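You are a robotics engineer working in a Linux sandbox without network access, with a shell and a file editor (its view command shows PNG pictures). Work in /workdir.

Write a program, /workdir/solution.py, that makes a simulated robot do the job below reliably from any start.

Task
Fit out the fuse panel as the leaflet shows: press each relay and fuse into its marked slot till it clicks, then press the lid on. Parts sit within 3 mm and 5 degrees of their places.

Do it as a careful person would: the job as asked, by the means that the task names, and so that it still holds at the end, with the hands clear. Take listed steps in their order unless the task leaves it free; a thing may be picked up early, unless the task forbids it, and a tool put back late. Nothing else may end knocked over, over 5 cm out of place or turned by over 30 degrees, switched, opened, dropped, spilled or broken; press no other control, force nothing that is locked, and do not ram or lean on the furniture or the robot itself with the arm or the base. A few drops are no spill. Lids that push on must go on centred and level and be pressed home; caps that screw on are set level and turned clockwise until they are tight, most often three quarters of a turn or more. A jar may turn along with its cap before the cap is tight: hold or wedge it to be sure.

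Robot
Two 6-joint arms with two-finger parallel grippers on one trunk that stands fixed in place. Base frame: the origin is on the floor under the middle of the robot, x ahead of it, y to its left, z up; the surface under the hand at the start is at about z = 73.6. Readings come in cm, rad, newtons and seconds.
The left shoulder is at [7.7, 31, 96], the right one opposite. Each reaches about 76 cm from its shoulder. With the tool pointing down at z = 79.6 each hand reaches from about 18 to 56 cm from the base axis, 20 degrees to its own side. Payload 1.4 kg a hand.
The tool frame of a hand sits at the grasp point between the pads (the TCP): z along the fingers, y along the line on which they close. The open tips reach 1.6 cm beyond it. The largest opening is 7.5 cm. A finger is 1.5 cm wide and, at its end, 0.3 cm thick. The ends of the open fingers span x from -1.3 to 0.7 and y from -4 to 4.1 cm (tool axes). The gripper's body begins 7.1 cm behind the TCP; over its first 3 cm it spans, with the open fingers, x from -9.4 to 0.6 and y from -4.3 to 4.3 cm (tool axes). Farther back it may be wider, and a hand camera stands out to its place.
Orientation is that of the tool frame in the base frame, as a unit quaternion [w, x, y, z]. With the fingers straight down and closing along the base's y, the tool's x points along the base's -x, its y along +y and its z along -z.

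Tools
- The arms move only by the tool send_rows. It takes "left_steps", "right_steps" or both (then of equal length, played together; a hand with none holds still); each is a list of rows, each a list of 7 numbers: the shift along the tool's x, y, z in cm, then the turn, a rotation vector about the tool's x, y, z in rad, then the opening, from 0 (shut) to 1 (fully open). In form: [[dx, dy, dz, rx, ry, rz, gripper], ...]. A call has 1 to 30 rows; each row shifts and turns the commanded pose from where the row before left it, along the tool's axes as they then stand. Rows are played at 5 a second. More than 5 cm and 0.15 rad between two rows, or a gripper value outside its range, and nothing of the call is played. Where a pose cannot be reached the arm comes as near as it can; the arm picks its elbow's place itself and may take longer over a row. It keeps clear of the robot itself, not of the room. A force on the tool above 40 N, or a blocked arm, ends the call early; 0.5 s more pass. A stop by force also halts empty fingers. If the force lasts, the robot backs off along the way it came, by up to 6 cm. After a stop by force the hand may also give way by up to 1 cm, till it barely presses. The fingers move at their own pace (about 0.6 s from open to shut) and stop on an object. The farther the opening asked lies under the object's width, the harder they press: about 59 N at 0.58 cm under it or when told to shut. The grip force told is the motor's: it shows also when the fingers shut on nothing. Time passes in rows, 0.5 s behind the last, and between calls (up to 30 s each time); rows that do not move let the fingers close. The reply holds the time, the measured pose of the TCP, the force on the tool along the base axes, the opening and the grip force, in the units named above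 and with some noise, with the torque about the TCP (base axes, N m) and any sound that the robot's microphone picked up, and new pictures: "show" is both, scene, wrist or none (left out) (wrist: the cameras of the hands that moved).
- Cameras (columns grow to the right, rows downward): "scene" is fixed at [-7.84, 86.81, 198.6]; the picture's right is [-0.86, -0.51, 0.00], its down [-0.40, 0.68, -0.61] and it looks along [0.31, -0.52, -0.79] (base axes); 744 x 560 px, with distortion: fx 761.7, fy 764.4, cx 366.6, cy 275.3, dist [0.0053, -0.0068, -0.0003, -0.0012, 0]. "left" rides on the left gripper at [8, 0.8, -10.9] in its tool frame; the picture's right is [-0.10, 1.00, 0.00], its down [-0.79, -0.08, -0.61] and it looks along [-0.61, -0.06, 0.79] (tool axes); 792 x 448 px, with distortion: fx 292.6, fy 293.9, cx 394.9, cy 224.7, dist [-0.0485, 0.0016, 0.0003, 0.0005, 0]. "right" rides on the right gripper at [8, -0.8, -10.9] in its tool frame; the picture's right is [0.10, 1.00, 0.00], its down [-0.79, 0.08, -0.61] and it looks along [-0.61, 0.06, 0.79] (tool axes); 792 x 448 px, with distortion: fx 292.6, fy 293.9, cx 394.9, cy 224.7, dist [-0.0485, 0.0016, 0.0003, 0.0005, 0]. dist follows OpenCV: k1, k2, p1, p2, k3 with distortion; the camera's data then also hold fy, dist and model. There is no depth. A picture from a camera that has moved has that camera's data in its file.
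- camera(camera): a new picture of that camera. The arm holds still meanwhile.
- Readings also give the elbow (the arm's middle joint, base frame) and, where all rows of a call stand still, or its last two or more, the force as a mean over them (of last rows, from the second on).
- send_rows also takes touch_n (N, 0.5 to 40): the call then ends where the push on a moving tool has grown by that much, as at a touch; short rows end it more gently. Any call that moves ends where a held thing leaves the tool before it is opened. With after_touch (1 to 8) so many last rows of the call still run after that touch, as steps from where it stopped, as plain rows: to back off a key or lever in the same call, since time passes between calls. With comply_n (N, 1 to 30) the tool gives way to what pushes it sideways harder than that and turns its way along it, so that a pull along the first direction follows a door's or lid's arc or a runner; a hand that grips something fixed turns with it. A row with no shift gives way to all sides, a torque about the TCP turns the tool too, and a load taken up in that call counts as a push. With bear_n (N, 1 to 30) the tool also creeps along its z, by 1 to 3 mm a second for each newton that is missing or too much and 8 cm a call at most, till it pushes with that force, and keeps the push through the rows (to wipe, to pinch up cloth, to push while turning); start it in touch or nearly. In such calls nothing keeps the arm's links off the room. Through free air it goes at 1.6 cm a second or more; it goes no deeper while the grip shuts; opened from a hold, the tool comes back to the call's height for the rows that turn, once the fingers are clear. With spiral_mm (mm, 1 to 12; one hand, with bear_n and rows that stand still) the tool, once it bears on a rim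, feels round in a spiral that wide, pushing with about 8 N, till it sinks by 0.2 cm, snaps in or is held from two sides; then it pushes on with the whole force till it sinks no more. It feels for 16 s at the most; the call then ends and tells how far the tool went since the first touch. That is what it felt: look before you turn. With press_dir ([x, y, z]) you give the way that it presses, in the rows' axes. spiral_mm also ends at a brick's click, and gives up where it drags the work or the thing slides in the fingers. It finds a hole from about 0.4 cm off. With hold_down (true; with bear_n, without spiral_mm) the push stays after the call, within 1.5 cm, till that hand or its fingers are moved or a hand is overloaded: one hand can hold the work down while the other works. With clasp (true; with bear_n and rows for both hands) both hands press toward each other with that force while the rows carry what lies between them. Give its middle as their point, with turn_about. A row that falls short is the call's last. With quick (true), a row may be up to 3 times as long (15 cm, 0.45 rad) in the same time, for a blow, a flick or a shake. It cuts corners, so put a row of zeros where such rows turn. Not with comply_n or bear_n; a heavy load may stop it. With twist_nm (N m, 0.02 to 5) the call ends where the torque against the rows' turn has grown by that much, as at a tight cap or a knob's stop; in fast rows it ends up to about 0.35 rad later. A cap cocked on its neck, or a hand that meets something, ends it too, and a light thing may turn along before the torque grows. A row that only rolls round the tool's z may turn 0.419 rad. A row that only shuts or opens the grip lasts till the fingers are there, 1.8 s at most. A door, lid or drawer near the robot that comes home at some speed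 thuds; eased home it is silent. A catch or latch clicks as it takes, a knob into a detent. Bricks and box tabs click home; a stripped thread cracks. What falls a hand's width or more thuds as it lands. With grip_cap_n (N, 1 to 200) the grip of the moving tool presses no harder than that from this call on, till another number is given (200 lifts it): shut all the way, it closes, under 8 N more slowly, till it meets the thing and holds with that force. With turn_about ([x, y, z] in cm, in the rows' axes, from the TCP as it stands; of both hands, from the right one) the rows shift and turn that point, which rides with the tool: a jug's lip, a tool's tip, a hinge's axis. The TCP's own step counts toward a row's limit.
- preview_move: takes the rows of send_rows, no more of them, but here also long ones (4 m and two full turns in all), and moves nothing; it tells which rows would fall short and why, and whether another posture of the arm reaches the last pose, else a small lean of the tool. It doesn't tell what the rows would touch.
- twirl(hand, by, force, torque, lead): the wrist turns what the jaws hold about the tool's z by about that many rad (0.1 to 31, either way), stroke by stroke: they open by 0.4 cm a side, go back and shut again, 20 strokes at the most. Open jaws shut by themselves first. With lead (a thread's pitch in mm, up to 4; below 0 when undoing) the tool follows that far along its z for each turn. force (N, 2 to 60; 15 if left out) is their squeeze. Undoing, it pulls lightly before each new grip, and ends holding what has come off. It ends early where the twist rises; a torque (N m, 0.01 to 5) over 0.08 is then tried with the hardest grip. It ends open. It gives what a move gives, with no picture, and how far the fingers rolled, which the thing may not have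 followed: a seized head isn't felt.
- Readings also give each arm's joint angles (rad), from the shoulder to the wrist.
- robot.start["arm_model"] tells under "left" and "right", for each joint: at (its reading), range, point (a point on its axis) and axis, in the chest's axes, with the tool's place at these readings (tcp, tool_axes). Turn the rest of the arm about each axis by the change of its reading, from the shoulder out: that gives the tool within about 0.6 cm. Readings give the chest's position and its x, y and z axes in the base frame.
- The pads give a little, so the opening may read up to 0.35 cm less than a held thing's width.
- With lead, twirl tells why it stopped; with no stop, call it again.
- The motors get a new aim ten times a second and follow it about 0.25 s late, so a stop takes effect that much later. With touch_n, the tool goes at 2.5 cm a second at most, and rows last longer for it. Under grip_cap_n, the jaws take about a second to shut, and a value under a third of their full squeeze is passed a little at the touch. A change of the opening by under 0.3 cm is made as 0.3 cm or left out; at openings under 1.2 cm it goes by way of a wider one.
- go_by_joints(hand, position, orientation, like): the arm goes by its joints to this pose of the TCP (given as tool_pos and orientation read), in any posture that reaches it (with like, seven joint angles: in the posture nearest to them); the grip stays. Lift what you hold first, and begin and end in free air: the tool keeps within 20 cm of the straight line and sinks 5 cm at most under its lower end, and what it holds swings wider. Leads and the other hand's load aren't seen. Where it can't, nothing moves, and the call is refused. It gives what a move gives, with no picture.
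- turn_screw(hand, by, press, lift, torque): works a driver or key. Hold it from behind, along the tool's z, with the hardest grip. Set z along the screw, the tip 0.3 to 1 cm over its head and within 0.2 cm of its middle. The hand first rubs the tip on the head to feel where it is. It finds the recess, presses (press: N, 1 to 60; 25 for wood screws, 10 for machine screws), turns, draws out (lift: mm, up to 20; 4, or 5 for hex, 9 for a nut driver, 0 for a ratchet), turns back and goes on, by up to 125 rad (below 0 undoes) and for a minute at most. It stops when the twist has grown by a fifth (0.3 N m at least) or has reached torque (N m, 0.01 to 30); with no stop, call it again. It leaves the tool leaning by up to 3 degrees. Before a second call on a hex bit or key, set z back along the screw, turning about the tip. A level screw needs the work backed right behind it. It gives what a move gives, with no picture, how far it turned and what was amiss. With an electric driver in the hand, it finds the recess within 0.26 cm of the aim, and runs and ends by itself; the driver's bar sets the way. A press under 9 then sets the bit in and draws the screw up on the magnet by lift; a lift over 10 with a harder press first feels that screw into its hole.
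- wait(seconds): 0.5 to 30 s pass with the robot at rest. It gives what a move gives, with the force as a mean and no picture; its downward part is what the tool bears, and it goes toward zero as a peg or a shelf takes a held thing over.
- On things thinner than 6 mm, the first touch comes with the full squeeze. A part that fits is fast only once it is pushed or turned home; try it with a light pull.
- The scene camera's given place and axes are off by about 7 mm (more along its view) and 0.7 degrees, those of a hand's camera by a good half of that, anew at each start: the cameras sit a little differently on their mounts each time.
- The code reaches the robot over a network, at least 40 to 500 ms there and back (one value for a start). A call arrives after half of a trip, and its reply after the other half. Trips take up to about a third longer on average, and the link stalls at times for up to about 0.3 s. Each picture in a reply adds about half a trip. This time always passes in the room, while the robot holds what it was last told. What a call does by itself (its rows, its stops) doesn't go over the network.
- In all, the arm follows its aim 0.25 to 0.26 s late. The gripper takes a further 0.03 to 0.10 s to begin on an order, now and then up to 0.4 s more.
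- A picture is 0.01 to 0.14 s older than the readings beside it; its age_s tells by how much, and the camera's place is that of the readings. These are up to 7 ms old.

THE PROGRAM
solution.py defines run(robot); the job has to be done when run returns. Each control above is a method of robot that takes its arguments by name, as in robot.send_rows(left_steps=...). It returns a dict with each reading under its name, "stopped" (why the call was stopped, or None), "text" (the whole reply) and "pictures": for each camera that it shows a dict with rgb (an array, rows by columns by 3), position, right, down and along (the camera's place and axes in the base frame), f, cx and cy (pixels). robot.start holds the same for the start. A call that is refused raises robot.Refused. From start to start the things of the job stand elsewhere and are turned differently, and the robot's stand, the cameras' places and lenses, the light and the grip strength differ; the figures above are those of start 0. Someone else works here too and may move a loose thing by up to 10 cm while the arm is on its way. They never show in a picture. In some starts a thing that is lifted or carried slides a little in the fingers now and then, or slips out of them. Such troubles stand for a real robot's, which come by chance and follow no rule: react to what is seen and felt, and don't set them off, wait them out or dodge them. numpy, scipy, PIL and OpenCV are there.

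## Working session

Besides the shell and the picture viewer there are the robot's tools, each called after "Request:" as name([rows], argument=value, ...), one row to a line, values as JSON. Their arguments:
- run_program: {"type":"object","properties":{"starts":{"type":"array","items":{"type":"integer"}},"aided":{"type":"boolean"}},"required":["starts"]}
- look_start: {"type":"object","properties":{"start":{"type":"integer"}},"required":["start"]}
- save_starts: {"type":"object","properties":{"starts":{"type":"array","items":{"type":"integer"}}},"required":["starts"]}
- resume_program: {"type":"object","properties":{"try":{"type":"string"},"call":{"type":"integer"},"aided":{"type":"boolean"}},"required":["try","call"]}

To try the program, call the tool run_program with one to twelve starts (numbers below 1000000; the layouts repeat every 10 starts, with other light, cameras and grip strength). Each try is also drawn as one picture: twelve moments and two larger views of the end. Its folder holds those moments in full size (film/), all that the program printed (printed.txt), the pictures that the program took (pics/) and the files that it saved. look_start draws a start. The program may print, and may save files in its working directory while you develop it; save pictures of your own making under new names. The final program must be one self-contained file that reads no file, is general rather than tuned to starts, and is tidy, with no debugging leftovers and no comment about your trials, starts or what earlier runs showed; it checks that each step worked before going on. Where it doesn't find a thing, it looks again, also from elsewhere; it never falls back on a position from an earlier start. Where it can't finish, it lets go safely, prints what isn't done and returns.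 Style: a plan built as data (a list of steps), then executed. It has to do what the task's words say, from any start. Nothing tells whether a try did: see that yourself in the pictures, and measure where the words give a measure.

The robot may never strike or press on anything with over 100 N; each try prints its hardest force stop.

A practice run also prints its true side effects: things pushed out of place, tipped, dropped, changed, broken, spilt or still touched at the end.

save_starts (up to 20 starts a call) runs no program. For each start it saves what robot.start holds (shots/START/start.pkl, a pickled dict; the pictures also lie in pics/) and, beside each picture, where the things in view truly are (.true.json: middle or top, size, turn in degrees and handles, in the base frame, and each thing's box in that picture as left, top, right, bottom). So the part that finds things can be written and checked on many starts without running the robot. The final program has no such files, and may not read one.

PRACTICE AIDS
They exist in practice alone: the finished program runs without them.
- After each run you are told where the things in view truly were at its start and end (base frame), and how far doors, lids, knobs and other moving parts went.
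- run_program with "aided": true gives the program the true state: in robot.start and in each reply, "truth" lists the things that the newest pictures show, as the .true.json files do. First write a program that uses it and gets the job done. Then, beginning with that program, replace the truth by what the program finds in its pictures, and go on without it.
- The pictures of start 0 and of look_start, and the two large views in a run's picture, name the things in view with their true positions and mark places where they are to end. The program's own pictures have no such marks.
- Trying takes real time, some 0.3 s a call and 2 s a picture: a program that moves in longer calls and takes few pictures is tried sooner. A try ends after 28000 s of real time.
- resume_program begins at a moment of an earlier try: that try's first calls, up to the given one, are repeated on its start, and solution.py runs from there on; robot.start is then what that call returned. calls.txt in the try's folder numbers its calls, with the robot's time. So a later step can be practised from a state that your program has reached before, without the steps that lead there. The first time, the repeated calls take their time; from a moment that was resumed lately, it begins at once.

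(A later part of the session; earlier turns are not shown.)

```bash
cd /workdir && wc -l src/*.py && cat src/10_geometry.py src/20_things.py src/30_arm.py
```

```text
  110 src/10_geometry.py
   60 src/20_things.py
  260 src/30_arm.py
   74 src/40_views.py
  153 src/50_panel.py
  124 src/60_bench.py
  117 src/70_spotting.py
   85 src/80_moving.py
  181 src/82_looking.py
  113 src/84_finding.py
  165 src/86_planning.py
   95 src/90_handling.py
   64 src/94_fitting.py
  123 src/99_run.py
  111 src/zz_dev.py
 1835 total
"""Fits out the fuse panel: the relays, the two rows of fuses, then the lid.

Lengths are in cm, angles in rad, forces in N. A pose is a 4 x 4 matrix in the base frame.
"""
from copy import copy
from dataclasses import dataclass
from itertools import product

import cv2
import numpy as np
from scipy.optimize import least_squares
from scipy.spatial.transform import Rotation

# ---------------------------------------------------------------- geometry

UP = np.array([0.0, 0.0, 1.0])
CORNERS = np.array(list(product((-1.0, 1.0), repeat=3)))


class Setback(Exception):
    """A step did not work out; looking again and planning anew may help."""


def length(vectors):
    return np.linalg.norm(vectors, axis=-1)


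def unit(vectors):
    return vectors / np.maximum(length(vectors), 1e-12)[..., None]


def rot(vectors):
    vectors = np.array(vectors, float)
    return Rotation.from_rotvec(vectors.reshape(-1, 3)).as_matrix().reshape(*vectors.shape, 3)


def rotvec(pose):
    return Rotation.from_matrix(pose[..., :3, :3]).as_rotvec()


def frame(axes=np.eye(3), origin=(0, 0, 0)):
    pose = np.zeros((*np.broadcast_shapes(np.shape(axes)[:-2], np.shape(origin)[:-1]), 4, 4))
    pose[..., :3, :3], pose[..., :3, 3], pose[..., 3, 3] = axes, origin, 1
    return pose


def inverse(pose):
    back = np.swapaxes(pose[..., :3, :3], -1, -2)
    return frame(back, -(back @ pose[..., :3, 3:])[..., 0])


def apply(pose, points):
    points = np.asarray(points, float)
    origin = pose[..., :3, 3] if points.ndim == 1 else pose[..., None, :3, 3]
    return points @ np.swapaxes(pose[..., :3, :3], -1, -2) + origin


def shifted(pose, shift):
    return frame(pose[..., :3, :3], pose[..., :3, 3] + shift)


def raised(pose, height):
    return shifted(pose, np.multiply.outer(height, UP))


def nudge(pose, step):
    """The pose after a shift and a turn along its own axes."""
    return pose @ frame(rot(step[..., 3:]), step[..., :3])


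def difference(pose, other):
    """The step that nudges the pose onto the other."""
    between = inverse(pose) @ other
    return np.concatenate([between[..., :3, 3], rotvec(between)], axis=-1)


def heading(angle):
    return np.stack([np.cos(angle), np.sin(angle), np.zeros_like(angle)], axis=-1)


def level_pose(yaw, origin=(0, 0, 0)):
    return frame(rot(np.multiply.outer(yaw, UP)), origin)


def tool_axes(yaw, lean):
    """Fingers down, camera on the side opposite to yaw; lean swings the tips toward yaw."""
    ahead, lean = heading(yaw), np.asarray(lean)[..., None]
    z = np.sin(lean) * ahead - np.cos(lean) * UP
    y = np.broadcast_to(np.cross(UP, ahead), z.shape)
    return np.stack([np.cross(y, z), y, z], axis=-1)


def grid(*axes):
    return np.stack(np.meshgrid(*axes, indexing="ij"), axis=-1).reshape(-1, len(axes)).astype(float)


def blur(image, sigma):
    return cv2.GaussianBlur(np.asarray(image, np.float32), (0, 0), sigma)


def fill_hull(image, pixels, value):
    hull = cv2.convexHull(np.round(np.clip(pixels, -5000, 5000) * 16).astype(np.int32).reshape(-1, 2))
    cv2.fillConvexPoly(image, hull, value, shift=4)
    return image


def sample(image, pixels):
    flat = np.asarray(pixels, np.float32).reshape(-1, pixels.shape[-2], 2)
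    values = cv2.remap(image, flat, None, cv2.INTER_LINEAR)
    return values.reshape(*pixels.shape[:-1], *image.shape[2:])
# ---------------------------------------------------------------- the things of the job


class Shape:
    """A thing made of boxes (centre, half size). The first is its body; z is up once it is fitted.

    Its rests are the poses in which it can lie on a level top, given as quarter turns about x, y and z.
    """

    def __init__(self, *boxes, rests=((0, 0, 0),)):
        self.boxes = np.array(boxes, float)
        self.half = self.boxes[0, 1]
        self.corners = self.boxes[:, :1] + CORNERS * self.boxes[:, 1:]
        self.points = np.vstack([centre + grid(*(np.linspace(-h, h, 2 + int(h / 1.5)) for h in half))
                                 for centre, half in self.boxes])
        turned = frame(Rotation.from_euler("XYZ", np.array(rests) * np.pi / 2).as_matrix())
        self.rests = raised(turned, -apply(turned, self.points)[..., 2].min(axis=-1))


@dataclass(eq=False)
class Thing:
    kind: str
    shape: Shape
    pose: np.ndarray
    fitted: bool = False
    lost: bool = False

    @property
    def place(self):
        return self.pose[:3, 3]

    @property
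    def rest(self):
        return np.argmax(self.shape.rests[:, 2, :3] @ self.pose[2, :3])


PITCH = 4.4
PANEL_HALF = np.array([6.6, 11.0])
PANEL_HEIGHT = 4.0
SEAT_DEPTH = 1.2
PANEL = Shape(((0, 0, -2), (6.6, 11, 2)), ((0, 0, -3.5), (6.6, 13.2, 0.5)), ((7.6, 0, -2.3), (1, 1.3, 1.3)))
FUSE = Shape(((0, 0, 0), (0.45, 1.45, 1.05)), *(((0, y, -1.65), (0.04, 0.4, 0.6)) for y in (-0.8, 0.8)),
             rests=[(0, -1, 0)])
RELAY = Shape(((0, 0, 0), (1.4, 1.4, 1.3)), *(((x, y, -1.9), (0.04, 0.32, 0.6)) for x, y in grid([-0.8, 0.8], [-0.8, 0.8])),
              rests=[(0, -1, 1), (0, -1, 0), (0, 2, 0), (0, 0, 0)])
LID = Shape(((0, 0, 0), (7, 11.4, 2.5)), ((0, 0, 3.5), (0.6, 3, 1)))
STANDS = Shape(((0, 0, 0), (5, 10.5, 0.9))), Shape(((0, 0, 0), (2.6, 10, 0.9)))
COLOURS = {
    "FAN": (150, 150, 150), "MAIN": (225, 225, 220), "PUMP": (150, 90, 55),
    "20 A": (235, 215, 50), "30 A": (65, 185, 75), "40 A": (240, 140, 45),
    "50 A": (205, 50, 40), "60 A": (50, 110, 205),
}
LEAFLET = [["FAN", "FAN", "MAIN", "PUMP", "PUMP"],
           ["60 A", "40 A", "50 A", "40 A", "60 A"],
           ["20 A", "30 A", "30 A", "50 A", "20 A"]]


def slot_centre(row, column):
    """Panel axes: x to the relay row, y to the left, z up from its top."""
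    return np.array([(1 - row) * PITCH, (2 - column) * PITCH, 0.0])
# ---------------------------------------------------------------- the arms

FULL_OPENING = 7.5
FINGERTIP = np.array([0, 0, 1.6])
JOINT_GAINS = np.array([80.0, 80, 80, 10, 10, 10])
JOINT_SLACK = np.array([3, 8, 6, 6, 4, 6]) * 1e-3
JOINT_FLEX = np.array([0.7, 0.7, 0.7, 4, 3, 3]) * 1e-3
JOINT_PLAY = 0.0022
# An arm's errors, in sixes: joint offsets, camera mount, joint flex, joint play, shoulder mount.
USUAL_ERRORS = np.array([*[0] * 12, *JOINT_FLEX, *JOINT_PLAY * np.array([1, 0, 0, 1, 1, 0.5]), 0, 0, 0, 0, -0.017, 0])
ERROR_SPREAD = np.append(np.repeat([0.035, 0.4, 0.006, 0.001, 0.002, 0.001], [6, 3, 3, 3, 3, 6]),
                         [0.1, 0.2, 0.1, 0.004, 0.008, 0.001])


class Kinematics:
    """Joints: swing, shoulder, elbow, pitch, bend, roll."""

    def __init__(self, model, chest):
        self.used = [i for i, axis in enumerate(model["axis"]) if length(axis) > 0.5]
        points = apply(chest, np.array(model["point"])[self.used])
        axes = unit(np.array(model["axis"])[self.used] @ chest[:3, :3].T)
        self.home = chest @ frame(rot(rotvec(np.transpose(model["tool_axes"]))), model["tcp"])
        self.base = np.append(points[0, :2], points[1, 2])
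        wrist = points[5] + axes[5] * ((points[4] - points[5]) @ axes[5])
        self.root = frame(origin=self.base)
        self.links = length(np.diff([self.base, *points[1:4], wrist], axis=0))
        self.wrist = apply(inverse(self.home), wrist)
        self.rest = self.solve(self.home)
        self.signs = np.sign((self.chain(self.rest)[2] * axes).sum(axis=1))
        self.at = np.array(model["at"])
        self.low, self.high = np.sort([self.from_readings(end) for end in np.transpose(model["range"])], axis=0)
        self.low[2] = 0.15

    def from_readings(self, readings):
        return self.rest + (readings - self.at)[self.used] * self.signs

    def solve(self, pose):
        offset, upper, fore, neck = self.links
        pose = inverse(self.root) @ pose
        wrist = apply(pose, self.wrist)
        swing = np.arctan2(wrist[..., 1], wrist[..., 0])
        c, s = np.cos(swing)[..., None], np.sin(swing)[..., None]
        out, side = c * pose[..., 0, :3] + s * pose[..., 1, :3], c * pose[..., 1, :3] - s * pose[..., 0, :3]
        pitch = np.arctan2(out[..., 2], pose[..., 2, 2]) % (2 * np.pi)
        ahead = length(wrist[..., :2]) - offset - neck * np.sin(pitch)
        above = wrist[..., 2] - neck * np.cos(pitch)
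        span = np.hypot(ahead, above)
        elbow = np.arccos(np.clip((span ** 2 - upper ** 2 - fore ** 2) / (2 * upper * fore), -1, 1))
        shoulder = np.arctan2(ahead, above) - np.arctan2(fore * np.sin(elbow), upper + fore * np.cos(elbow))
        bend, roll = np.arcsin(np.clip(side[..., 2], -1, 1)), np.arctan2(side[..., 0], side[..., 1])
        return np.stack([swing, shoulder, elbow, pitch - shoulder - elbow, bend, roll], -1)

    def chain(self, joints):
        """The tool pose, and a point on each joint's axis with that axis."""
        up, base = self.root[:3, 2], self.root[:3, 3]
        out, side = (heading(joints[..., 0] + turn) @ self.root[:3, :3].T for turn in (0, np.pi / 2))
        points = [base + 0 * out, base + self.links[0] * out]
        for link in (1, 2, 3):
            pitch = joints[..., 1:link + 1].sum(axis=-1, keepdims=True)
            along = np.sin(pitch) * out + np.cos(pitch) * up
            points.append(points[-1] + self.links[link] * along)
        bend, roll = joints[..., 4:5], joints[..., 5:6]
        x = np.cross(side, along)
        y, z = np.cos(bend) * side - np.sin(bend) * along, np.cos(bend) * along + np.sin(bend) * side
        axes = np.stack([np.cos(roll) * x + np.sin(roll) * y, np.cos(roll) * y - np.sin(roll) * x, z], -1)
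        return (frame(axes, points[-1] - axes @ self.wrist), np.stack(points + points[-1:], -2),
                np.stack([up + 0 * out, side, side, side, -x, z], -2))

    def forward(self, joints):
        return self.chain(joints)[0]

    def margin(self, joints):
        stretch = 0.6 * (joints[..., 2] ** 2 - self.low[2] ** 2)
        return np.minimum(np.minimum(joints - self.low, self.high - joints).min(axis=-1), stretch)

    def within(self, joints, margin):
        return np.clip(joints, self.low + margin, self.high - margin)

    def jacobian(self, joints, point=(0, 0, 0)):
        tool, points, axes = self.chain(joints)
        return np.cross(axes, apply(tool, point) - points).T

    def gravity(self, joints):
        """The rough torque of the arm's weight about each joint."""
        tool, points, axes = self.chain(joints)
        middles = (points[..., 1:, :] + points[..., :-1, :]) / 2
        centres = np.concatenate([middles, apply(tool, [[-4.6, 0, -9]])], axis=-2)
        weights = np.triu(np.ones(6)) * [0, 0.118, 0.098, 0.044, 0.039, 0.059]
        levers = weights @ centres - weights.sum(axis=1)[:, None] * points
        return (np.cross(UP, levers) * axes).sum(axis=-1)


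def finger_outline(opening, side):
    inner = np.array([[0.7, 0, 1.6], [-0.8, 0, 1.6], [0.6, 0, -6.5], [-9.4, 0, -5.3]])
    outer = inner + np.outer([0.3, 0.3, 2.6, 0.6], [0, 1, 0])
    return (np.vstack([inner, outer]) + [0, opening / 2, 0]) * [1, side, 1]


def hand_balls(opening):
    """Balls (x, y, z, radius) that fill the hand; those far from the tips include some room to spare."""
    finger = np.array([[0.45, 0.1, 1.35, 0.2], [-0.55, 0.1, 1.35, 0.2], [0.4, 0.25, 0, 0.3], [-2, 0.2, 0, 0.25],
                       [0.2, 0.5, -1.8, 0.55], [-2, 0.5, -1.8, 0.5], [-4.2, 0.45, -1.9, 0.45],
                       [-0.1, 1, -4, 1], [-3.4, 0.9, -4, 0.95], [-6.3, 0.8, -4.1, 0.85],
                       [-0.4, 1.6, -6.4, 1.6], [-4.4, 1.3, -6.2, 1.3], [-8.4, 1, -6.1, 1.1]])
    finger[:, 1] += opening / 2
    body = [[x, y, -8.5, 1.9] for x in (-7.6, -4.4, -1.2) for y in (-3, 0, 3)]
    return np.vstack([finger, finger * [1, -1, 1, 1], body,
                      [[-4.4, 0, -12.5, 3.6], [4, 0, -11.5, 1.5], [8.6, 0, -11.7, 2.3]]])


class Arm:
    """Moves one arm by its joints, and knows how its readings differ from the truth."""

    def __init__(self, robot, name, chest):
        start = robot.start
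        self.robot, self.name = robot, name
        self.nominal = Kinematics(start["arm_model"][name], chest)
        self.nominal_mount = inverse(self.nominal.home) @ camera_pose(start["pictures"][name])
        self.adopt(USUAL_ERRORS)
        self.joints = self.command = self.nominal.rest
        self.trail = np.zeros(6)
        self.take(start)
        self.opening = min(self.width, FULL_OPENING)
        self.load, self.hold, self.adrift = None, None, False

    def adopt(self, errors):
        self.errors = errors
        self.mount = nudge(self.nominal_mount, errors[6:12])
        self.kin = copy(self.nominal)
        self.kin.root = nudge(self.nominal.root, errors[24:])
        self.kin.low, self.kin.high = self.nominal.low + errors[:6], self.nominal.high + errors[:6]
        self.kin.low[2] = max(self.kin.low[2], self.nominal.low[2])

    def take(self, reply):
        joints = self.nominal.from_readings(reply[f"{self.name}_joint angles"])
        miss = reply[f"{self.name}_tool_pos"] - self.nominal.forward(joints)[:3, 3]
        joints = joints + np.linalg.pinv(self.nominal.jacobian(joints)) @ miss
        self.trail = np.clip(self.trail + (joints - self.joints) / JOINT_PLAY, -1, 1)
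        self.joints, self.reply = joints, reply
        self.width = reply[f"{self.name}_width"]

    def misreading(self, joints, trail, errors):
        """What offsets, flex and play add to the joints' readings."""
        weight = self.nominal.gravity(joints + errors[:6])
        pulled = np.tanh(weight / 0.1)
        return errors[:6] + errors[12:18] * weight + errors[18:24] * (pulled - (1 - np.abs(pulled)) * trail)

    def camera(self, joints, trail, errors):
        footing = nudge(self.nominal.root, errors[24:]) @ inverse(self.nominal.root)
        tool = footing @ self.nominal.forward(joints + self.misreading(joints, trail, errors))
        return tool @ nudge(self.nominal_mount, errors[6:12])

    @property
    def posture(self):
        return self.joints + self.misreading(self.joints, self.trail, self.errors)

    @property
    def pose(self):
        return self.kin.forward(self.posture)

    def reading_at(self, posture):
        return posture - self.misreading(posture - self.errors[:6], self.trail, self.errors)

    def balls(self, postures, opening):
        """The centres and radii of balls that fill the hand and the arm."""
        tool, points, axes = self.kin.chain(postures)
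        hand = hand_balls(opening)
        shares = np.array([[0.5, 0.5, 0, 0], [0.25, 0.75, 0, 0], [0, 1, 0, 0], [0, 0.7, 0.3, 0],
                           [0, 0.35, 0.65, 0], [0, 0, 1, 0], [0, 0, 0, 1]])
        motor = points[..., 4:5, :] + 5.5 * axes[..., 4:5, :]
        centres = np.concatenate([apply(tool, hand[:, :3]), motor, shares @ points[..., 1:5, :]], axis=-2)
        return centres, np.append(hand[:, 3], [3.8, 4, 4, 5, 5, 4.5, 4.5, 4])

    def play(self, commands, **options):
        """Sends joint commands as rows, splitting those that are too long; gives what was heard."""
        way = np.vstack([self.command, self.nominal.within(commands, 0.01)])
        poses = self.nominal.forward(way)
        splits = 1 + (length(difference(poses[:-1], poses[1:]).reshape(-1, 2, 3)) / [4.5, 0.14]).max(axis=1).astype(int)
        commands, heard = np.vstack([np.linspace(a, b, n + 1)[1:] for a, b, n in zip(way, way[1:], splits)]), ""
        for first in range(0, len(commands), 30):
            batch = commands[first:first + 30]
            poses = self.nominal.forward(np.vstack([self.command, batch]))
            rows = [[*step.round(6).tolist(), self.opening / FULL_OPENING] for step in difference(poses[:-1], poses[1:])]
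            last = first + 30 >= len(commands)
            self.take(self.robot.send_rows(**{f"{self.name}_steps": rows}, **(options if last else {})))
            self.command = batch[-1]
            text, stopped = self.reply["text"], self.reply["stopped"]
            if stopped or "out of reach" in text:
                self.anchor()
                raise Setback(f"the {self.name} arm stopped: {stopped or 'out of reach'}")
            heard += "".join(line for line in text.splitlines() if line.startswith("heard"))
        return heard

    def anchor(self):
        """After a stop, rows count from a pose that is not told. This makes them count from the present one."""
        self.command = self.joints
        pose = self.nominal.forward(self.command)
        quaternion = np.roll(Rotation.from_matrix(pose[:3, :3]).as_quat(), 1)
        try:
            self.take(self.robot.go_by_joints(hand=self.name, position=pose[:3, 3].tolist(), orientation=quaternion.tolist(),
                                              like=list(self.reply[f"{self.name}_joint angles"])))
            self.adrift = False
        except self.robot.Refused:
            self.adrift = True

    def follow(self, commands, speed=1.0, still=0, **options):
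        """Runs through the commands, easing in and out."""
        corners = np.array([self.command, *commands])
        way = np.vstack([np.linspace(a, b, 8, endpoint=False) for a, b in zip(corners, corners[1:])] + [corners[-1]])
        poses = self.nominal.forward(way)
        steps = difference(poses[:-1], poses[1:])
        rows = np.max([length(steps[:, :3]) / 3.8, length(steps[:, 3:]) / 0.135,
                       np.abs(np.diff(way, axis=0)).max(axis=1) / 0.16], axis=0) / speed
        done = np.append(0, np.cumsum(rows + 1e-9))
        count = int(np.ceil(done[-1] + min(2.6, 3.2 * np.sqrt(done[-1]))))
        pace = np.minimum(np.minimum(np.arange(count) + 1, np.arange(count)[::-1] + 0.3), 3)
        marks = np.cumsum(pace) / pace.sum() * done[-1]
        timed = np.transpose([np.interp(marks, done, joint) for joint in way.T])
        return self.play([*timed, *[corners[-1]] * still], **options)

    def aim(self, pose):
        return self.reading_at(self.kin.solve(pose))

    def slide(self, pose, speed=0.5, **options):
        """Goes straight to a near pose, leading each joint by its slack."""
        here = self.pose
        commands = self.aim(nudge(here, np.outer(np.linspace(0.25, 1, 4), difference(here, pose))))
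        way = np.clip((commands[-1] - self.joints) / 0.002, -1, 1)
        resting = np.clip(self.command - self.joints, -0.6 * JOINT_SLACK, 0.6 * JOINT_SLACK)
        return self.follow(commands + JOINT_SLACK * way + (1 - np.abs(way)) * resting, speed, **options)

    def strain(self, posture, force, point):
        """The torques that a push at a point of the tool takes, and how far the readings run ahead under them."""
        torque, weight = self.kin.jacobian(posture, point).T @ force / 100, self.nominal.gravity(posture)
        return torque, JOINT_FLEX * torque + JOINT_PLAY * (np.tanh(weight / 0.1) - np.tanh((weight - torque) / 0.1))

    def pushing(self, pose, force, point=FINGERTIP):
        """The command under which the soft joints, at that pose, push with that force."""
        posture = self.kin.solve(pose)
        torque, ahead = self.strain(posture, force, point)
        return self.reading_at(posture) + ahead + torque / JOINT_GAINS

    def pose_under(self, force, point=FINGERTIP):
        return self.kin.forward(self.posture - self.strain(self.posture, force, point)[1])

    def ramp(self, *legs, **options):
        """Goes evenly through (command, rows) legs."""
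        commands = [self.command]
        for command, rows in legs:
            commands += list(np.linspace(commands[-1], command, rows + 1)[1:])
        return self.play(commands[1:], **options)

    def set_opening(self, opening, **options):
        self.opening = float(min(opening, FULL_OPENING))
        return self.play([self.command], **options)

    def look(self):
        if self.name not in self.reply["pictures"]:
            self.play([self.command], show="wrist")
        return View(self.reply["pictures"][self.name], self)
```

```bash
cd /workdir && cat src/40_views.py src/50_panel.py src/60_bench.py
```

```text
# ---------------------------------------------------------------- pictures


def camera_pose(picture):
    axes = np.column_stack([picture["right"], picture["down"], picture["along"]])
    return frame(rot(rotvec(axes)), picture["position"])


def hues(rgb):
    """How green and how warm colours are, whatever their brightness."""
    red, green, blue = np.moveaxis(np.asarray(rgb, np.float32), -1, 0)
    bright = np.maximum(np.maximum(red, green), blue) + 8
    return (green - (red + blue) / 2) / bright, (red - blue) / bright


def benchness(rgb):
    green, warm = hues(blur(rgb, 0.8))
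    return np.clip(np.minimum(np.minimum(green - 0.06, 0.44 - green), 0.26 - np.abs(warm)) / 0.05, 0, 1)


class View:
    """A hand camera's picture, freed of lens distortion and colour cast, with the gripper masked out."""

    def __init__(self, picture, arm):
        raw = np.ascontiguousarray(picture["rgb"], np.uint8)
        self.size = raw.shape[1::-1]
        self.lens = np.array([[picture["f"], 0, picture["cx"]],
                              [0, picture.get("fy", picture["f"]), picture["cy"]], [0, 0, 1]], float)
        distortion = np.array(picture.get("dist", np.zeros(5)), float)
        maps = cv2.initUndistortRectifyMap(self.lens, distortion, None, self.lens, self.size, cv2.CV_32FC1)
        self.rgb = self.balanced(cv2.remap(raw, *maps, cv2.INTER_CUBIC, borderMode=cv2.BORDER_REPLICATE))
        coarse = self.rgb[::4, ::4]
        self.brightness = np.median(np.append(coarse[benchness(coarse) > 0.9, 1], 85))
        self.arm, self.trail, self.width = arm, arm.trail, arm.width
        self.joints = arm.nominal.solve(camera_pose(picture) @ inverse(arm.nominal_mount))
        self.sighting = None
        self.correct()

    def correct(self):
        """Takes over what is known by now of the arm's errors."""
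        self.pose = self.arm.camera(self.joints, self.trail, self.arm.errors)
        self.tool = self.pose @ inverse(self.arm.mount)
        rail = max(4.6, self.width / 2 + 2.6)
        body = np.vstack([grid([-9.4, 0.6], [-5, 5], [-10, -7]), grid([0.6], [-rail, rail], [-6.4, -7])])
        self.clear = np.ones(self.size[::-1], np.uint8)
        for piece in finger_outline(self.width, -1), finger_outline(self.width, 1), body:
            fill_hull(self.clear, self.project(apply(self.tool, (piece[:, None] + 0.12 * CORNERS).reshape(-1, 3))), 0)

    @staticmethod
    def balanced(rgb):
        """The bench is neither warm nor cool, and grey things are not green."""
        small = cv2.resize(rgb, None, fx=0.25, fy=0.25, interpolation=cv2.INTER_AREA).astype(float)
        green, warm = hues(small)
        bench = (green > 0.11) & (np.abs(warm) < 0.3)
        cast = np.median(np.log((small[bench, 0] + 1) / (small[bench, 2] + 1))) if bench.sum() > 100 else 0
        gains = np.exp([-cast / 2, 0, cast / 2])
        green, warm = hues(small * gains)
        grey = (np.abs(green) < 0.08) & (np.abs(warm) < 0.15) & (small[..., 1] > 25)
        gains[1] -= np.percentile(green[grey], 40) if grey.sum() > 100 else 0
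        return cv2.transform(rgb, np.diag(gains))

    def pixels(self, local):
        point = np.asarray(local) @ self.lens.T
        return point[..., :2] / np.maximum(point[..., 2:], 0.5)

    def project(self, points):
        return self.pixels(apply(inverse(self.pose), points))

    def from_above(self, image, to_world, size):
        """The image as it falls on a plane; to_world takes the plane's pixels to points."""
        warp = self.lens @ inverse(self.pose)[:3] @ to_world
        flat = cv2.warpPerspective(image, warp, size, flags=cv2.INTER_LINEAR | cv2.WARP_INVERSE_MAP)
        flat[np.add.outer(warp[2, 1] * np.arange(size[1]), warp[2, 0] * np.arange(size[0])) + warp[2, 2] < 1] = 0
        return flat
# ---------------------------------------------------------------- the panel's print

LABEL_SIZE = {"FAN": (2.1, 0.78), "MAIN": (2.45, 0.7), "PUMP": (2.5, 0.62)}
FUSE_LABEL_SIZE = (2.14, 0.78)


class PanelPrint:
    """The marks on the panel's top, drawn to scale."""

    SCALE = 40

    def __init__(self, layout):
        fine = 3 * self.SCALE
        sheet = np.full((*(2 * fine * PANEL_HALF).round().astype(int), 3), 55, np.float32)

        def area(centre, depth, width):
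            low = ((PANEL_HALF - centre[:2] - [depth / 2, width / 2]) * fine).round().astype(int)
            high = ((PANEL_HALF - centre[:2] + [depth / 2, width / 2]) * fine).round().astype(int)
            return np.s_[low[0]:high[0], low[1]:high[1]]

        exact = np.zeros(sheet.shape[:2], np.float32)
        for row, column in np.ndindex(3, 5):
            kind, centre = layout[row][column], slot_centre(row, column)
            depth, width = (3.1, 3.1) if row == 0 else (1.25, 3.25)
            exact[area(centre + [0.125, 0, 0], depth + 0.55, width + 0.7)] = 1
            sheet[area(centre, depth + 0.1, width + 0.1)] = COLOURS[kind]
            sheet[area(centre, depth - 0.1, width - 0.1)] = 55
            for x in ((-0.8, 0.8) if row == 0 else (0.0,)):
                for y in (-0.8, 0.8):
                    sheet[area(centre + [x, y, 0], 0.27, 0.73 if row == 0 else 0.9)] = 5
            length, height = LABEL_SIZE.get(kind, FUSE_LABEL_SIZE)
            patch = sheet[area(centre - [2.03 if row == 0 else 1.13, 0, 0], height, length)]
            patch += 175 * self.lettering(kind, patch.shape[1::-1])[..., None]
        self.rgb = cv2.resize(sheet, None, fx=1 / 3, fy=1 / 3, interpolation=cv2.INTER_AREA)
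        self.grey = self.rgb.mean(axis=2) - 55
        self.exact = cv2.resize(exact, None, fx=1 / 3, fy=1 / 3, interpolation=cv2.INTER_AREA)
        step = 1 / self.SCALE
        self.to_panel = np.array([[0, -step, PANEL_HALF[0] - step / 2], [-step, 0, PANEL_HALF[1] - step / 2], [0, 0, 1]])

    @staticmethod
    def lettering(text, size):
        strip = np.zeros((160, 520), np.uint8)
        x = 30
        for letter in text:
            glyph = np.zeros((160, 160), np.uint8)
            cv2.putText(glyph, letter, (20, 125), cv2.FONT_HERSHEY_SIMPLEX, 4, 1, 19)
            used = np.flatnonzero(glyph.any(axis=0))
            width = {"M": 100, "A": 98, "N": 85, "U": 86, "F": 74, "P": 81, "I": 20, " ": 14}.get(letter, 69)
            if len(used):
                strip[:, x:x + width] = cv2.resize(glyph[:, used[0]:used[-1] + 1], (width, 160))
            x += width + {"F": 0, "A": 13, "M": 16, "I": 19, "U": 18, "P": 14}.get(letter, 12)
        left, top, width, height = cv2.boundingRect(strip)
        return cv2.resize(strip[top:top + height, left:left + width].astype(np.float32), size, interpolation=cv2.INTER_AREA)

    def render(self, image, lens, local, size, fine=1):
        grow = np.array([[fine, 0, (fine - 1) / 2], [0, fine, (fine - 1) / 2], [0, 0, 1]])
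        warp = grow @ lens @ local[:3, [0, 1, 3]] @ self.to_panel
        drawn = cv2.warpPerspective(image, warp, (size[0] * fine, size[1] * fine))
        return cv2.resize(drawn, tuple(size), interpolation=cv2.INTER_AREA)

    def find(self, view, height):
        """The level poses at which the marks match the picture best, with their scores."""
        step, size = 0.4, (350, 500)
        to_world = np.array([[step, 0, -20], [0, step, -100], [0, 0, height], [0, 0, 1]])
        seen = view.from_above(blur(view.rgb.mean(axis=2), 0.8), to_world, size)
        seen = blur(seen, 1) - blur(seen, 3)
        seen *= cv2.erode(view.from_above(view.clear, to_world, size), np.ones((5, 5))) / np.sqrt(blur(seen ** 2, 6) + 12)
        small, found = blur(self.grey, self.SCALE * step / 2), []
        for yaw in np.radians(np.arange(-90, 91, 5)):
            warp = np.array([[1 / step, 0, 35], [0, 1 / step, 35], [0, 0, 1]]) @ rot(yaw * UP) @ self.to_panel
            drawn = cv2.warpAffine(small, warp[:2], (71, 71))
            drawn = blur(drawn, 1) - blur(drawn, 3)
            _, best, _, (x, y) = cv2.minMaxLoc(cv2.filter2D(seen, -1, drawn / np.linalg.norm(drawn)))
            found.append((best, level_pose(yaw, to_world[:3] @ [x, y, 1])))
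        return sorted(found, key=lambda item: -item[0])[:2]

    def search(self, view, local, reach):
        """The pose after the turn of the camera that brings the drawn marks onto those in the picture."""
        lens = np.array([[0.5, 0, -0.25], [0, 0.5, -0.25], [0, 0, 1]]) @ view.lens
        small = cv2.resize(view.rgb, None, fx=0.5, fy=0.5, interpolation=cv2.INTER_AREA)
        size = small.shape[1::-1]
        seen = blur(small, 1.0) - blur(small, 3.0)
        seen /= np.sqrt(blur((seen ** 2).sum(axis=2), 6) + 30)[..., None]
        seen *= cv2.resize(view.clear, size, interpolation=cv2.INTER_AREA)[..., None]
        pad = int(reach / 2)
        seen = cv2.copyMakeBorder(seen, pad, pad, pad, pad, cv2.BORDER_CONSTANT)
        found = []
        for roll in (-0.05, 0.0, 0.05):
            for lift in (-0.8, 0.0, 0.8):
                trial = frame(rot([0, 0, roll])) @ local @ frame(origin=[0, 0, lift])
                drawn = self.render(self.rgb - 55, lens, trial, size, 3)
                drawn = blur(drawn, 1.0) - blur(drawn, 3.0)
                score = cv2.matchTemplate(seen, drawn, cv2.TM_CCORR) / (np.linalg.norm(drawn) + 1)
                _, best, _, where = cv2.minMaxLoc(score)
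                x, y = (np.array(where) - pad) / lens[0, 0] * trial[2, 3]
                found.append((best, frame(origin=[x, y, 0]) @ trial))
        return max(found, key=lambda item: item[0])[1]

    @staticmethod
    def least_match(points, match, weight):
        """How well the worst row or column of slots matches."""
        groups = [np.round(points[:, axis] / PITCH) == i for axis in (0, 1) for i in range(-1 - axis, 2 + axis)]
        return min(np.average(match[group], weights=weight[group]) for group in groups if weight[group].sum() > 0.03 * weight.sum())

    def align(self, view, local, clear, stages=((2, 1.6, 8), (2, 0.8, 5), (1, 0.8, 4))):
        """Refines the panel's pose in the camera's frame; also gives the share of marks that match and their information."""
        share, information = 0.0, np.zeros((6, 6))
        for shrink, sigma, rounds in stages:
            corners = view.pixels(apply(local, [[x * 7.4, y * 11.8, 0] for x in (-1, 1) for y in (-1, 1)]))
            low = np.clip(corners.min(axis=0) - 10, 0, view.size).astype(int)
            size = (np.clip(corners.max(axis=0) + 10, 0, view.size).astype(int) - low) // shrink
            if size.min() < 12:
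                return local, 0.0, information
            window = np.s_[low[1]:low[1] + size[1] * shrink, low[0]:low[0] + size[0] * shrink]
            shift = -(low + (shrink - 1) / 2) / shrink
            lens = np.array([[1 / shrink, 0, shift[0]], [0, 1 / shrink, shift[1]], [0, 0, 1]]) @ view.lens
            grey = cv2.resize(view.rgb[window].mean(axis=2, dtype=np.float32), tuple(size), interpolation=cv2.INTER_AREA)
            free = cv2.resize(clear[window].astype(np.float32), tuple(size), interpolation=cv2.INTER_AREA) > 0.9
            for _ in range(rounds):
                mask = cv2.erode(self.render(np.ones_like(self.grey), lens, local, size), np.ones((3, 3))) * free

                def detail(image):
                    return blur(image * mask, sigma) / (blur(mask, sigma) + 1e-3) - blur(image * mask, 3.5 * sigma) / (blur(mask, 3.5 * sigma) + 1e-3)

                def around(image):
                    return cv2.blur(cv2.blur(image * mask, (13, 13)), (13, 13))

                seen = detail(grey)
                drawn = detail(blur(self.render(self.grey, lens, local, size, 2 + shrink), 0.7 / shrink))
                both, own, other = around(seen * drawn), around(drawn ** 2) + 2, around(seen ** 2) + 2
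                gain = np.clip(both / own, 0.25, 2)
                match = np.clip(both / np.sqrt(own * other), 0, 1)
                slope_y, slope_x = np.gradient((seen + gain * drawn) / 2)
                weight = mask * (match ** 2 + 0.02) / (other * (1.05 - match ** 2))
                if shrink == 1:
                    weight *= 0.1 + self.render(self.exact, lens, local, size)
                v, u = np.nonzero((cv2.erode(mask, np.ones((3, 3))) > 0.9) & (cv2.dilate(np.abs(drawn), np.ones((3, 3))) > 2))
                if len(u) < 150:
                    return local, 0.0, information
                flat = np.column_stack([u, v, np.ones(len(u))]) @ np.linalg.inv(lens @ local[:3, [0, 1, 3]]).T
                points = flat / flat[:, 2:] * [1, 1, 0]
                gx, gy = slope_x[v, u], slope_y[v, u]
                pull = np.column_stack([gx * lens[0, 0], gy * lens[1, 1], gx * (lens[0, 2] - u) + gy * (lens[1, 2] - v)])
                pull = pull * flat[:, 2:] @ local[:3, :3]
                jacobian = np.hstack([pull, np.cross(points, pull)])
                weighted = jacobian.T * weight[v, u] / (12 * sigma ** 2)
                information = weighted @ jacobian
                step = np.linalg.solve(information + np.diag([2, 2, 2, 400, 400, 400]), weighted @ (gain * drawn - seen)[v, u])
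                local = nudge(local, step)
                share = self.least_match(points, match[v, u], drawn[v, u] ** 2)
                if np.abs(step * [1, 1, 1, 8, 8, 8]).max() < 0.004 * shrink ** 2:
                    break
        return local, share, information
# ---------------------------------------------------------------- the bench

CELL = 0.25
MAP_ORIGIN = np.array([-45.0, -115.0])
MAP_SIZE = (640, 920)
TALL, WALL = 32.0, 200.0
PLATE_CENTRE, PLATE_HALF = np.array([0, 0, -12.2]), np.array([17.7, 45.7, 2.4])


def disc(radius):
    return cv2.getStructuringElement(cv2.MORPH_ELLIPSE, (2 * round(radius / CELL) + 1,) * 2)


def opened(mask, radius):
    return cv2.morphologyEx(mask.astype(np.uint8), cv2.MORPH_OPEN, disc(radius)) > 0


def distance_to(mask):
    return np.minimum(cv2.distanceTransform((~mask).astype(np.uint8), cv2.DIST_L2, 5) * CELL, 99)


def cells(points):
    return (np.asarray(points)[..., :2] - MAP_ORIGIN) / CELL


def look_up(chart, points):
    index = np.clip(cells(points) + 0.5, 0, np.array(MAP_SIZE) - 1).astype(np.int32)
    return chart[index[..., 1], index[..., 0]]


def blank_map():
    return np.zeros(MAP_SIZE[::-1], np.float32)


class Bench:
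    """What is known of the bench top: its level, where it is bare, and the things on it."""

    def __init__(self, level, chest, hands):
        self.level, self.chest, self.things = level, chest, []
        self.robot_outline = np.vstack([apply(chest, CORNERS * (PLATE_HALF + 6)), *hands])
        self.top = self.bare = blank_map() > 0
        self.fixed = self.inland = blank_map()

    def from_above(self, view, image, height=0.0):
        to_world = np.array([[CELL, 0, MAP_ORIGIN[0]], [0, CELL, MAP_ORIGIN[1]], [0, 0, self.level + height], [0, 0, 1]])
        return view.from_above(image, to_world, MAP_SIZE)

    def sharpness(self, view, height=0.0):
        """How many of the view's pixels fall on each square cm."""
        x, y = (MAP_ORIGIN[i] + CELL * np.arange(MAP_SIZE[i], dtype=np.float32) - view.pose[i, 3] for i in (0, 1))
        above = view.pose[2, 3] - self.level - height
        density = view.lens[0, 0] ** 2 * above / (np.add.outer(y ** 2, x ** 2) + above ** 2) ** 1.5
        return np.clip(density, 0, 150).astype(np.float32) * self.from_above(view, cv2.erode(view.clear, np.ones((9, 9))), height)

    def chart(self, views):
        """Marks as bare what any view shows as bench, and as tall what no known thing explains."""
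        votes = sum(self.from_above(view, cv2.erode(benchness(view.rgb), np.ones((2, 2)))) * self.sharpness(view) for view in views)
        count, labels, stats, _ = cv2.connectedComponentsWithStats(opened(votes > 4, 1).astype(np.uint8))
        if count < 2:
            raise Setback("the bench is not in sight")
        areas = stats[1:, cv2.CC_STAT_AREA]
        outline = np.argwhere(np.isin(labels, 1 + np.flatnonzero(areas > 0.15 * areas.max())))[:, ::-1]
        self.top = fill_hull(blank_map(), outline, 1) > 0
        self.bare = self.top & (votes > 4)
        room = fill_hull(blank_map(), np.vstack([outline, cells(self.robot_outline)]), 1) > 0
        plate = fill_hull(blank_map(), cells(apply(self.chest, CORNERS * PLATE_HALF)), 1) > 0
        self.inland = distance_to(plate | ~self.top)
        unknown = self.top & ~self.bare & (distance_to(plate) > 6) & (distance_to(self.heights(self.things) > 0) > 1.5)
        self.fixed = np.where(room, np.where(opened(unknown, 2.5), TALL, 0), WALL).astype(np.float32)

    def overlay(self, views, kind, height):
        """How much each place at that height looks like the kind of thing, over all views."""
        total, weights = blank_map(), blank_map() + 20
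        for view in views:
            weight = self.sharpness(view, height) ** 1.5
            total += weight * self.from_above(view, likeness(view, kind), height)
            weights += weight
        return total / weights

    def heights(self, things):
        boxes = [box for thing in things for box in apply(thing.pose, thing.shape.corners)]
        chart = blank_map()
        for box in sorted(boxes, key=lambda box: box[:, 2].max()):
            fill_hull(chart, cells(box), box[:, 2].max() - self.level)
        return chart

    def without(self, *things):
        return Obstacles(self, np.maximum(self.fixed, self.heights([t for t in self.things if t not in things])))


class Obstacles:
    """Tells how far points are from the things on the bench and from the robot's trunk."""

    STEPS = np.array([1.05, 1.9, 2.9, 4.1, 5.1, 7.1, 10, TALL, WALL], np.float32)

    def __init__(self, bench, heights):
        self.bench = bench
        self.flat = np.stack([distance_to(heights > low) for low in (0, *self.STEPS[:-1])], axis=-1)

    def distance(self, points):
        flat = look_up(self.flat, points)
        above = (points[..., 2:] - self.bench.level).astype(np.float32) - self.STEPS
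        return np.where(flat > 0, np.hypot(flat, np.maximum(above, 0)), np.maximum(above, -2)).min(axis=-1)

    def trunk_distance(self, points):
        local = apply(inverse(self.bench.chest), points)
        beyond = np.abs(local - PLATE_CENTRE) - PLATE_HALF
        plate = length(np.maximum(beyond, 0)) + np.minimum(beyond.max(axis=-1), 0)
        x, y, z = np.moveaxis(local, -1, 0)
        shoulders = np.sqrt((x - 6) ** 2 + (np.abs(y) - 30) ** 2 + (z - np.clip(z, -8, 1)) ** 2) - 7.4
        return np.minimum(np.minimum(plate, shoulders), np.hypot(x + 2, y) - 6)

    def clearance(self, arm, postures, opening, other=None):
        """The least room between the arm and anything but the bench top."""
        centres, radii = arm.balls(postures, opening)
        room = (self.distance(centres) - radii).min(axis=-1)
        trunk = self.trunk_distance(centres) - np.clip(radii + 0.4, 2, 3.9)
        trunk[..., -7:-4] = 9
        room = np.minimum(room, trunk.min(axis=-1))
        if other is not None:
            big = radii > 1.55
            for centre, radius in zip(*other):
                room = np.minimum(room, (length(centres[..., big, :] - centre) - radii[big]).min(axis=-1) - radius)
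        return room
```

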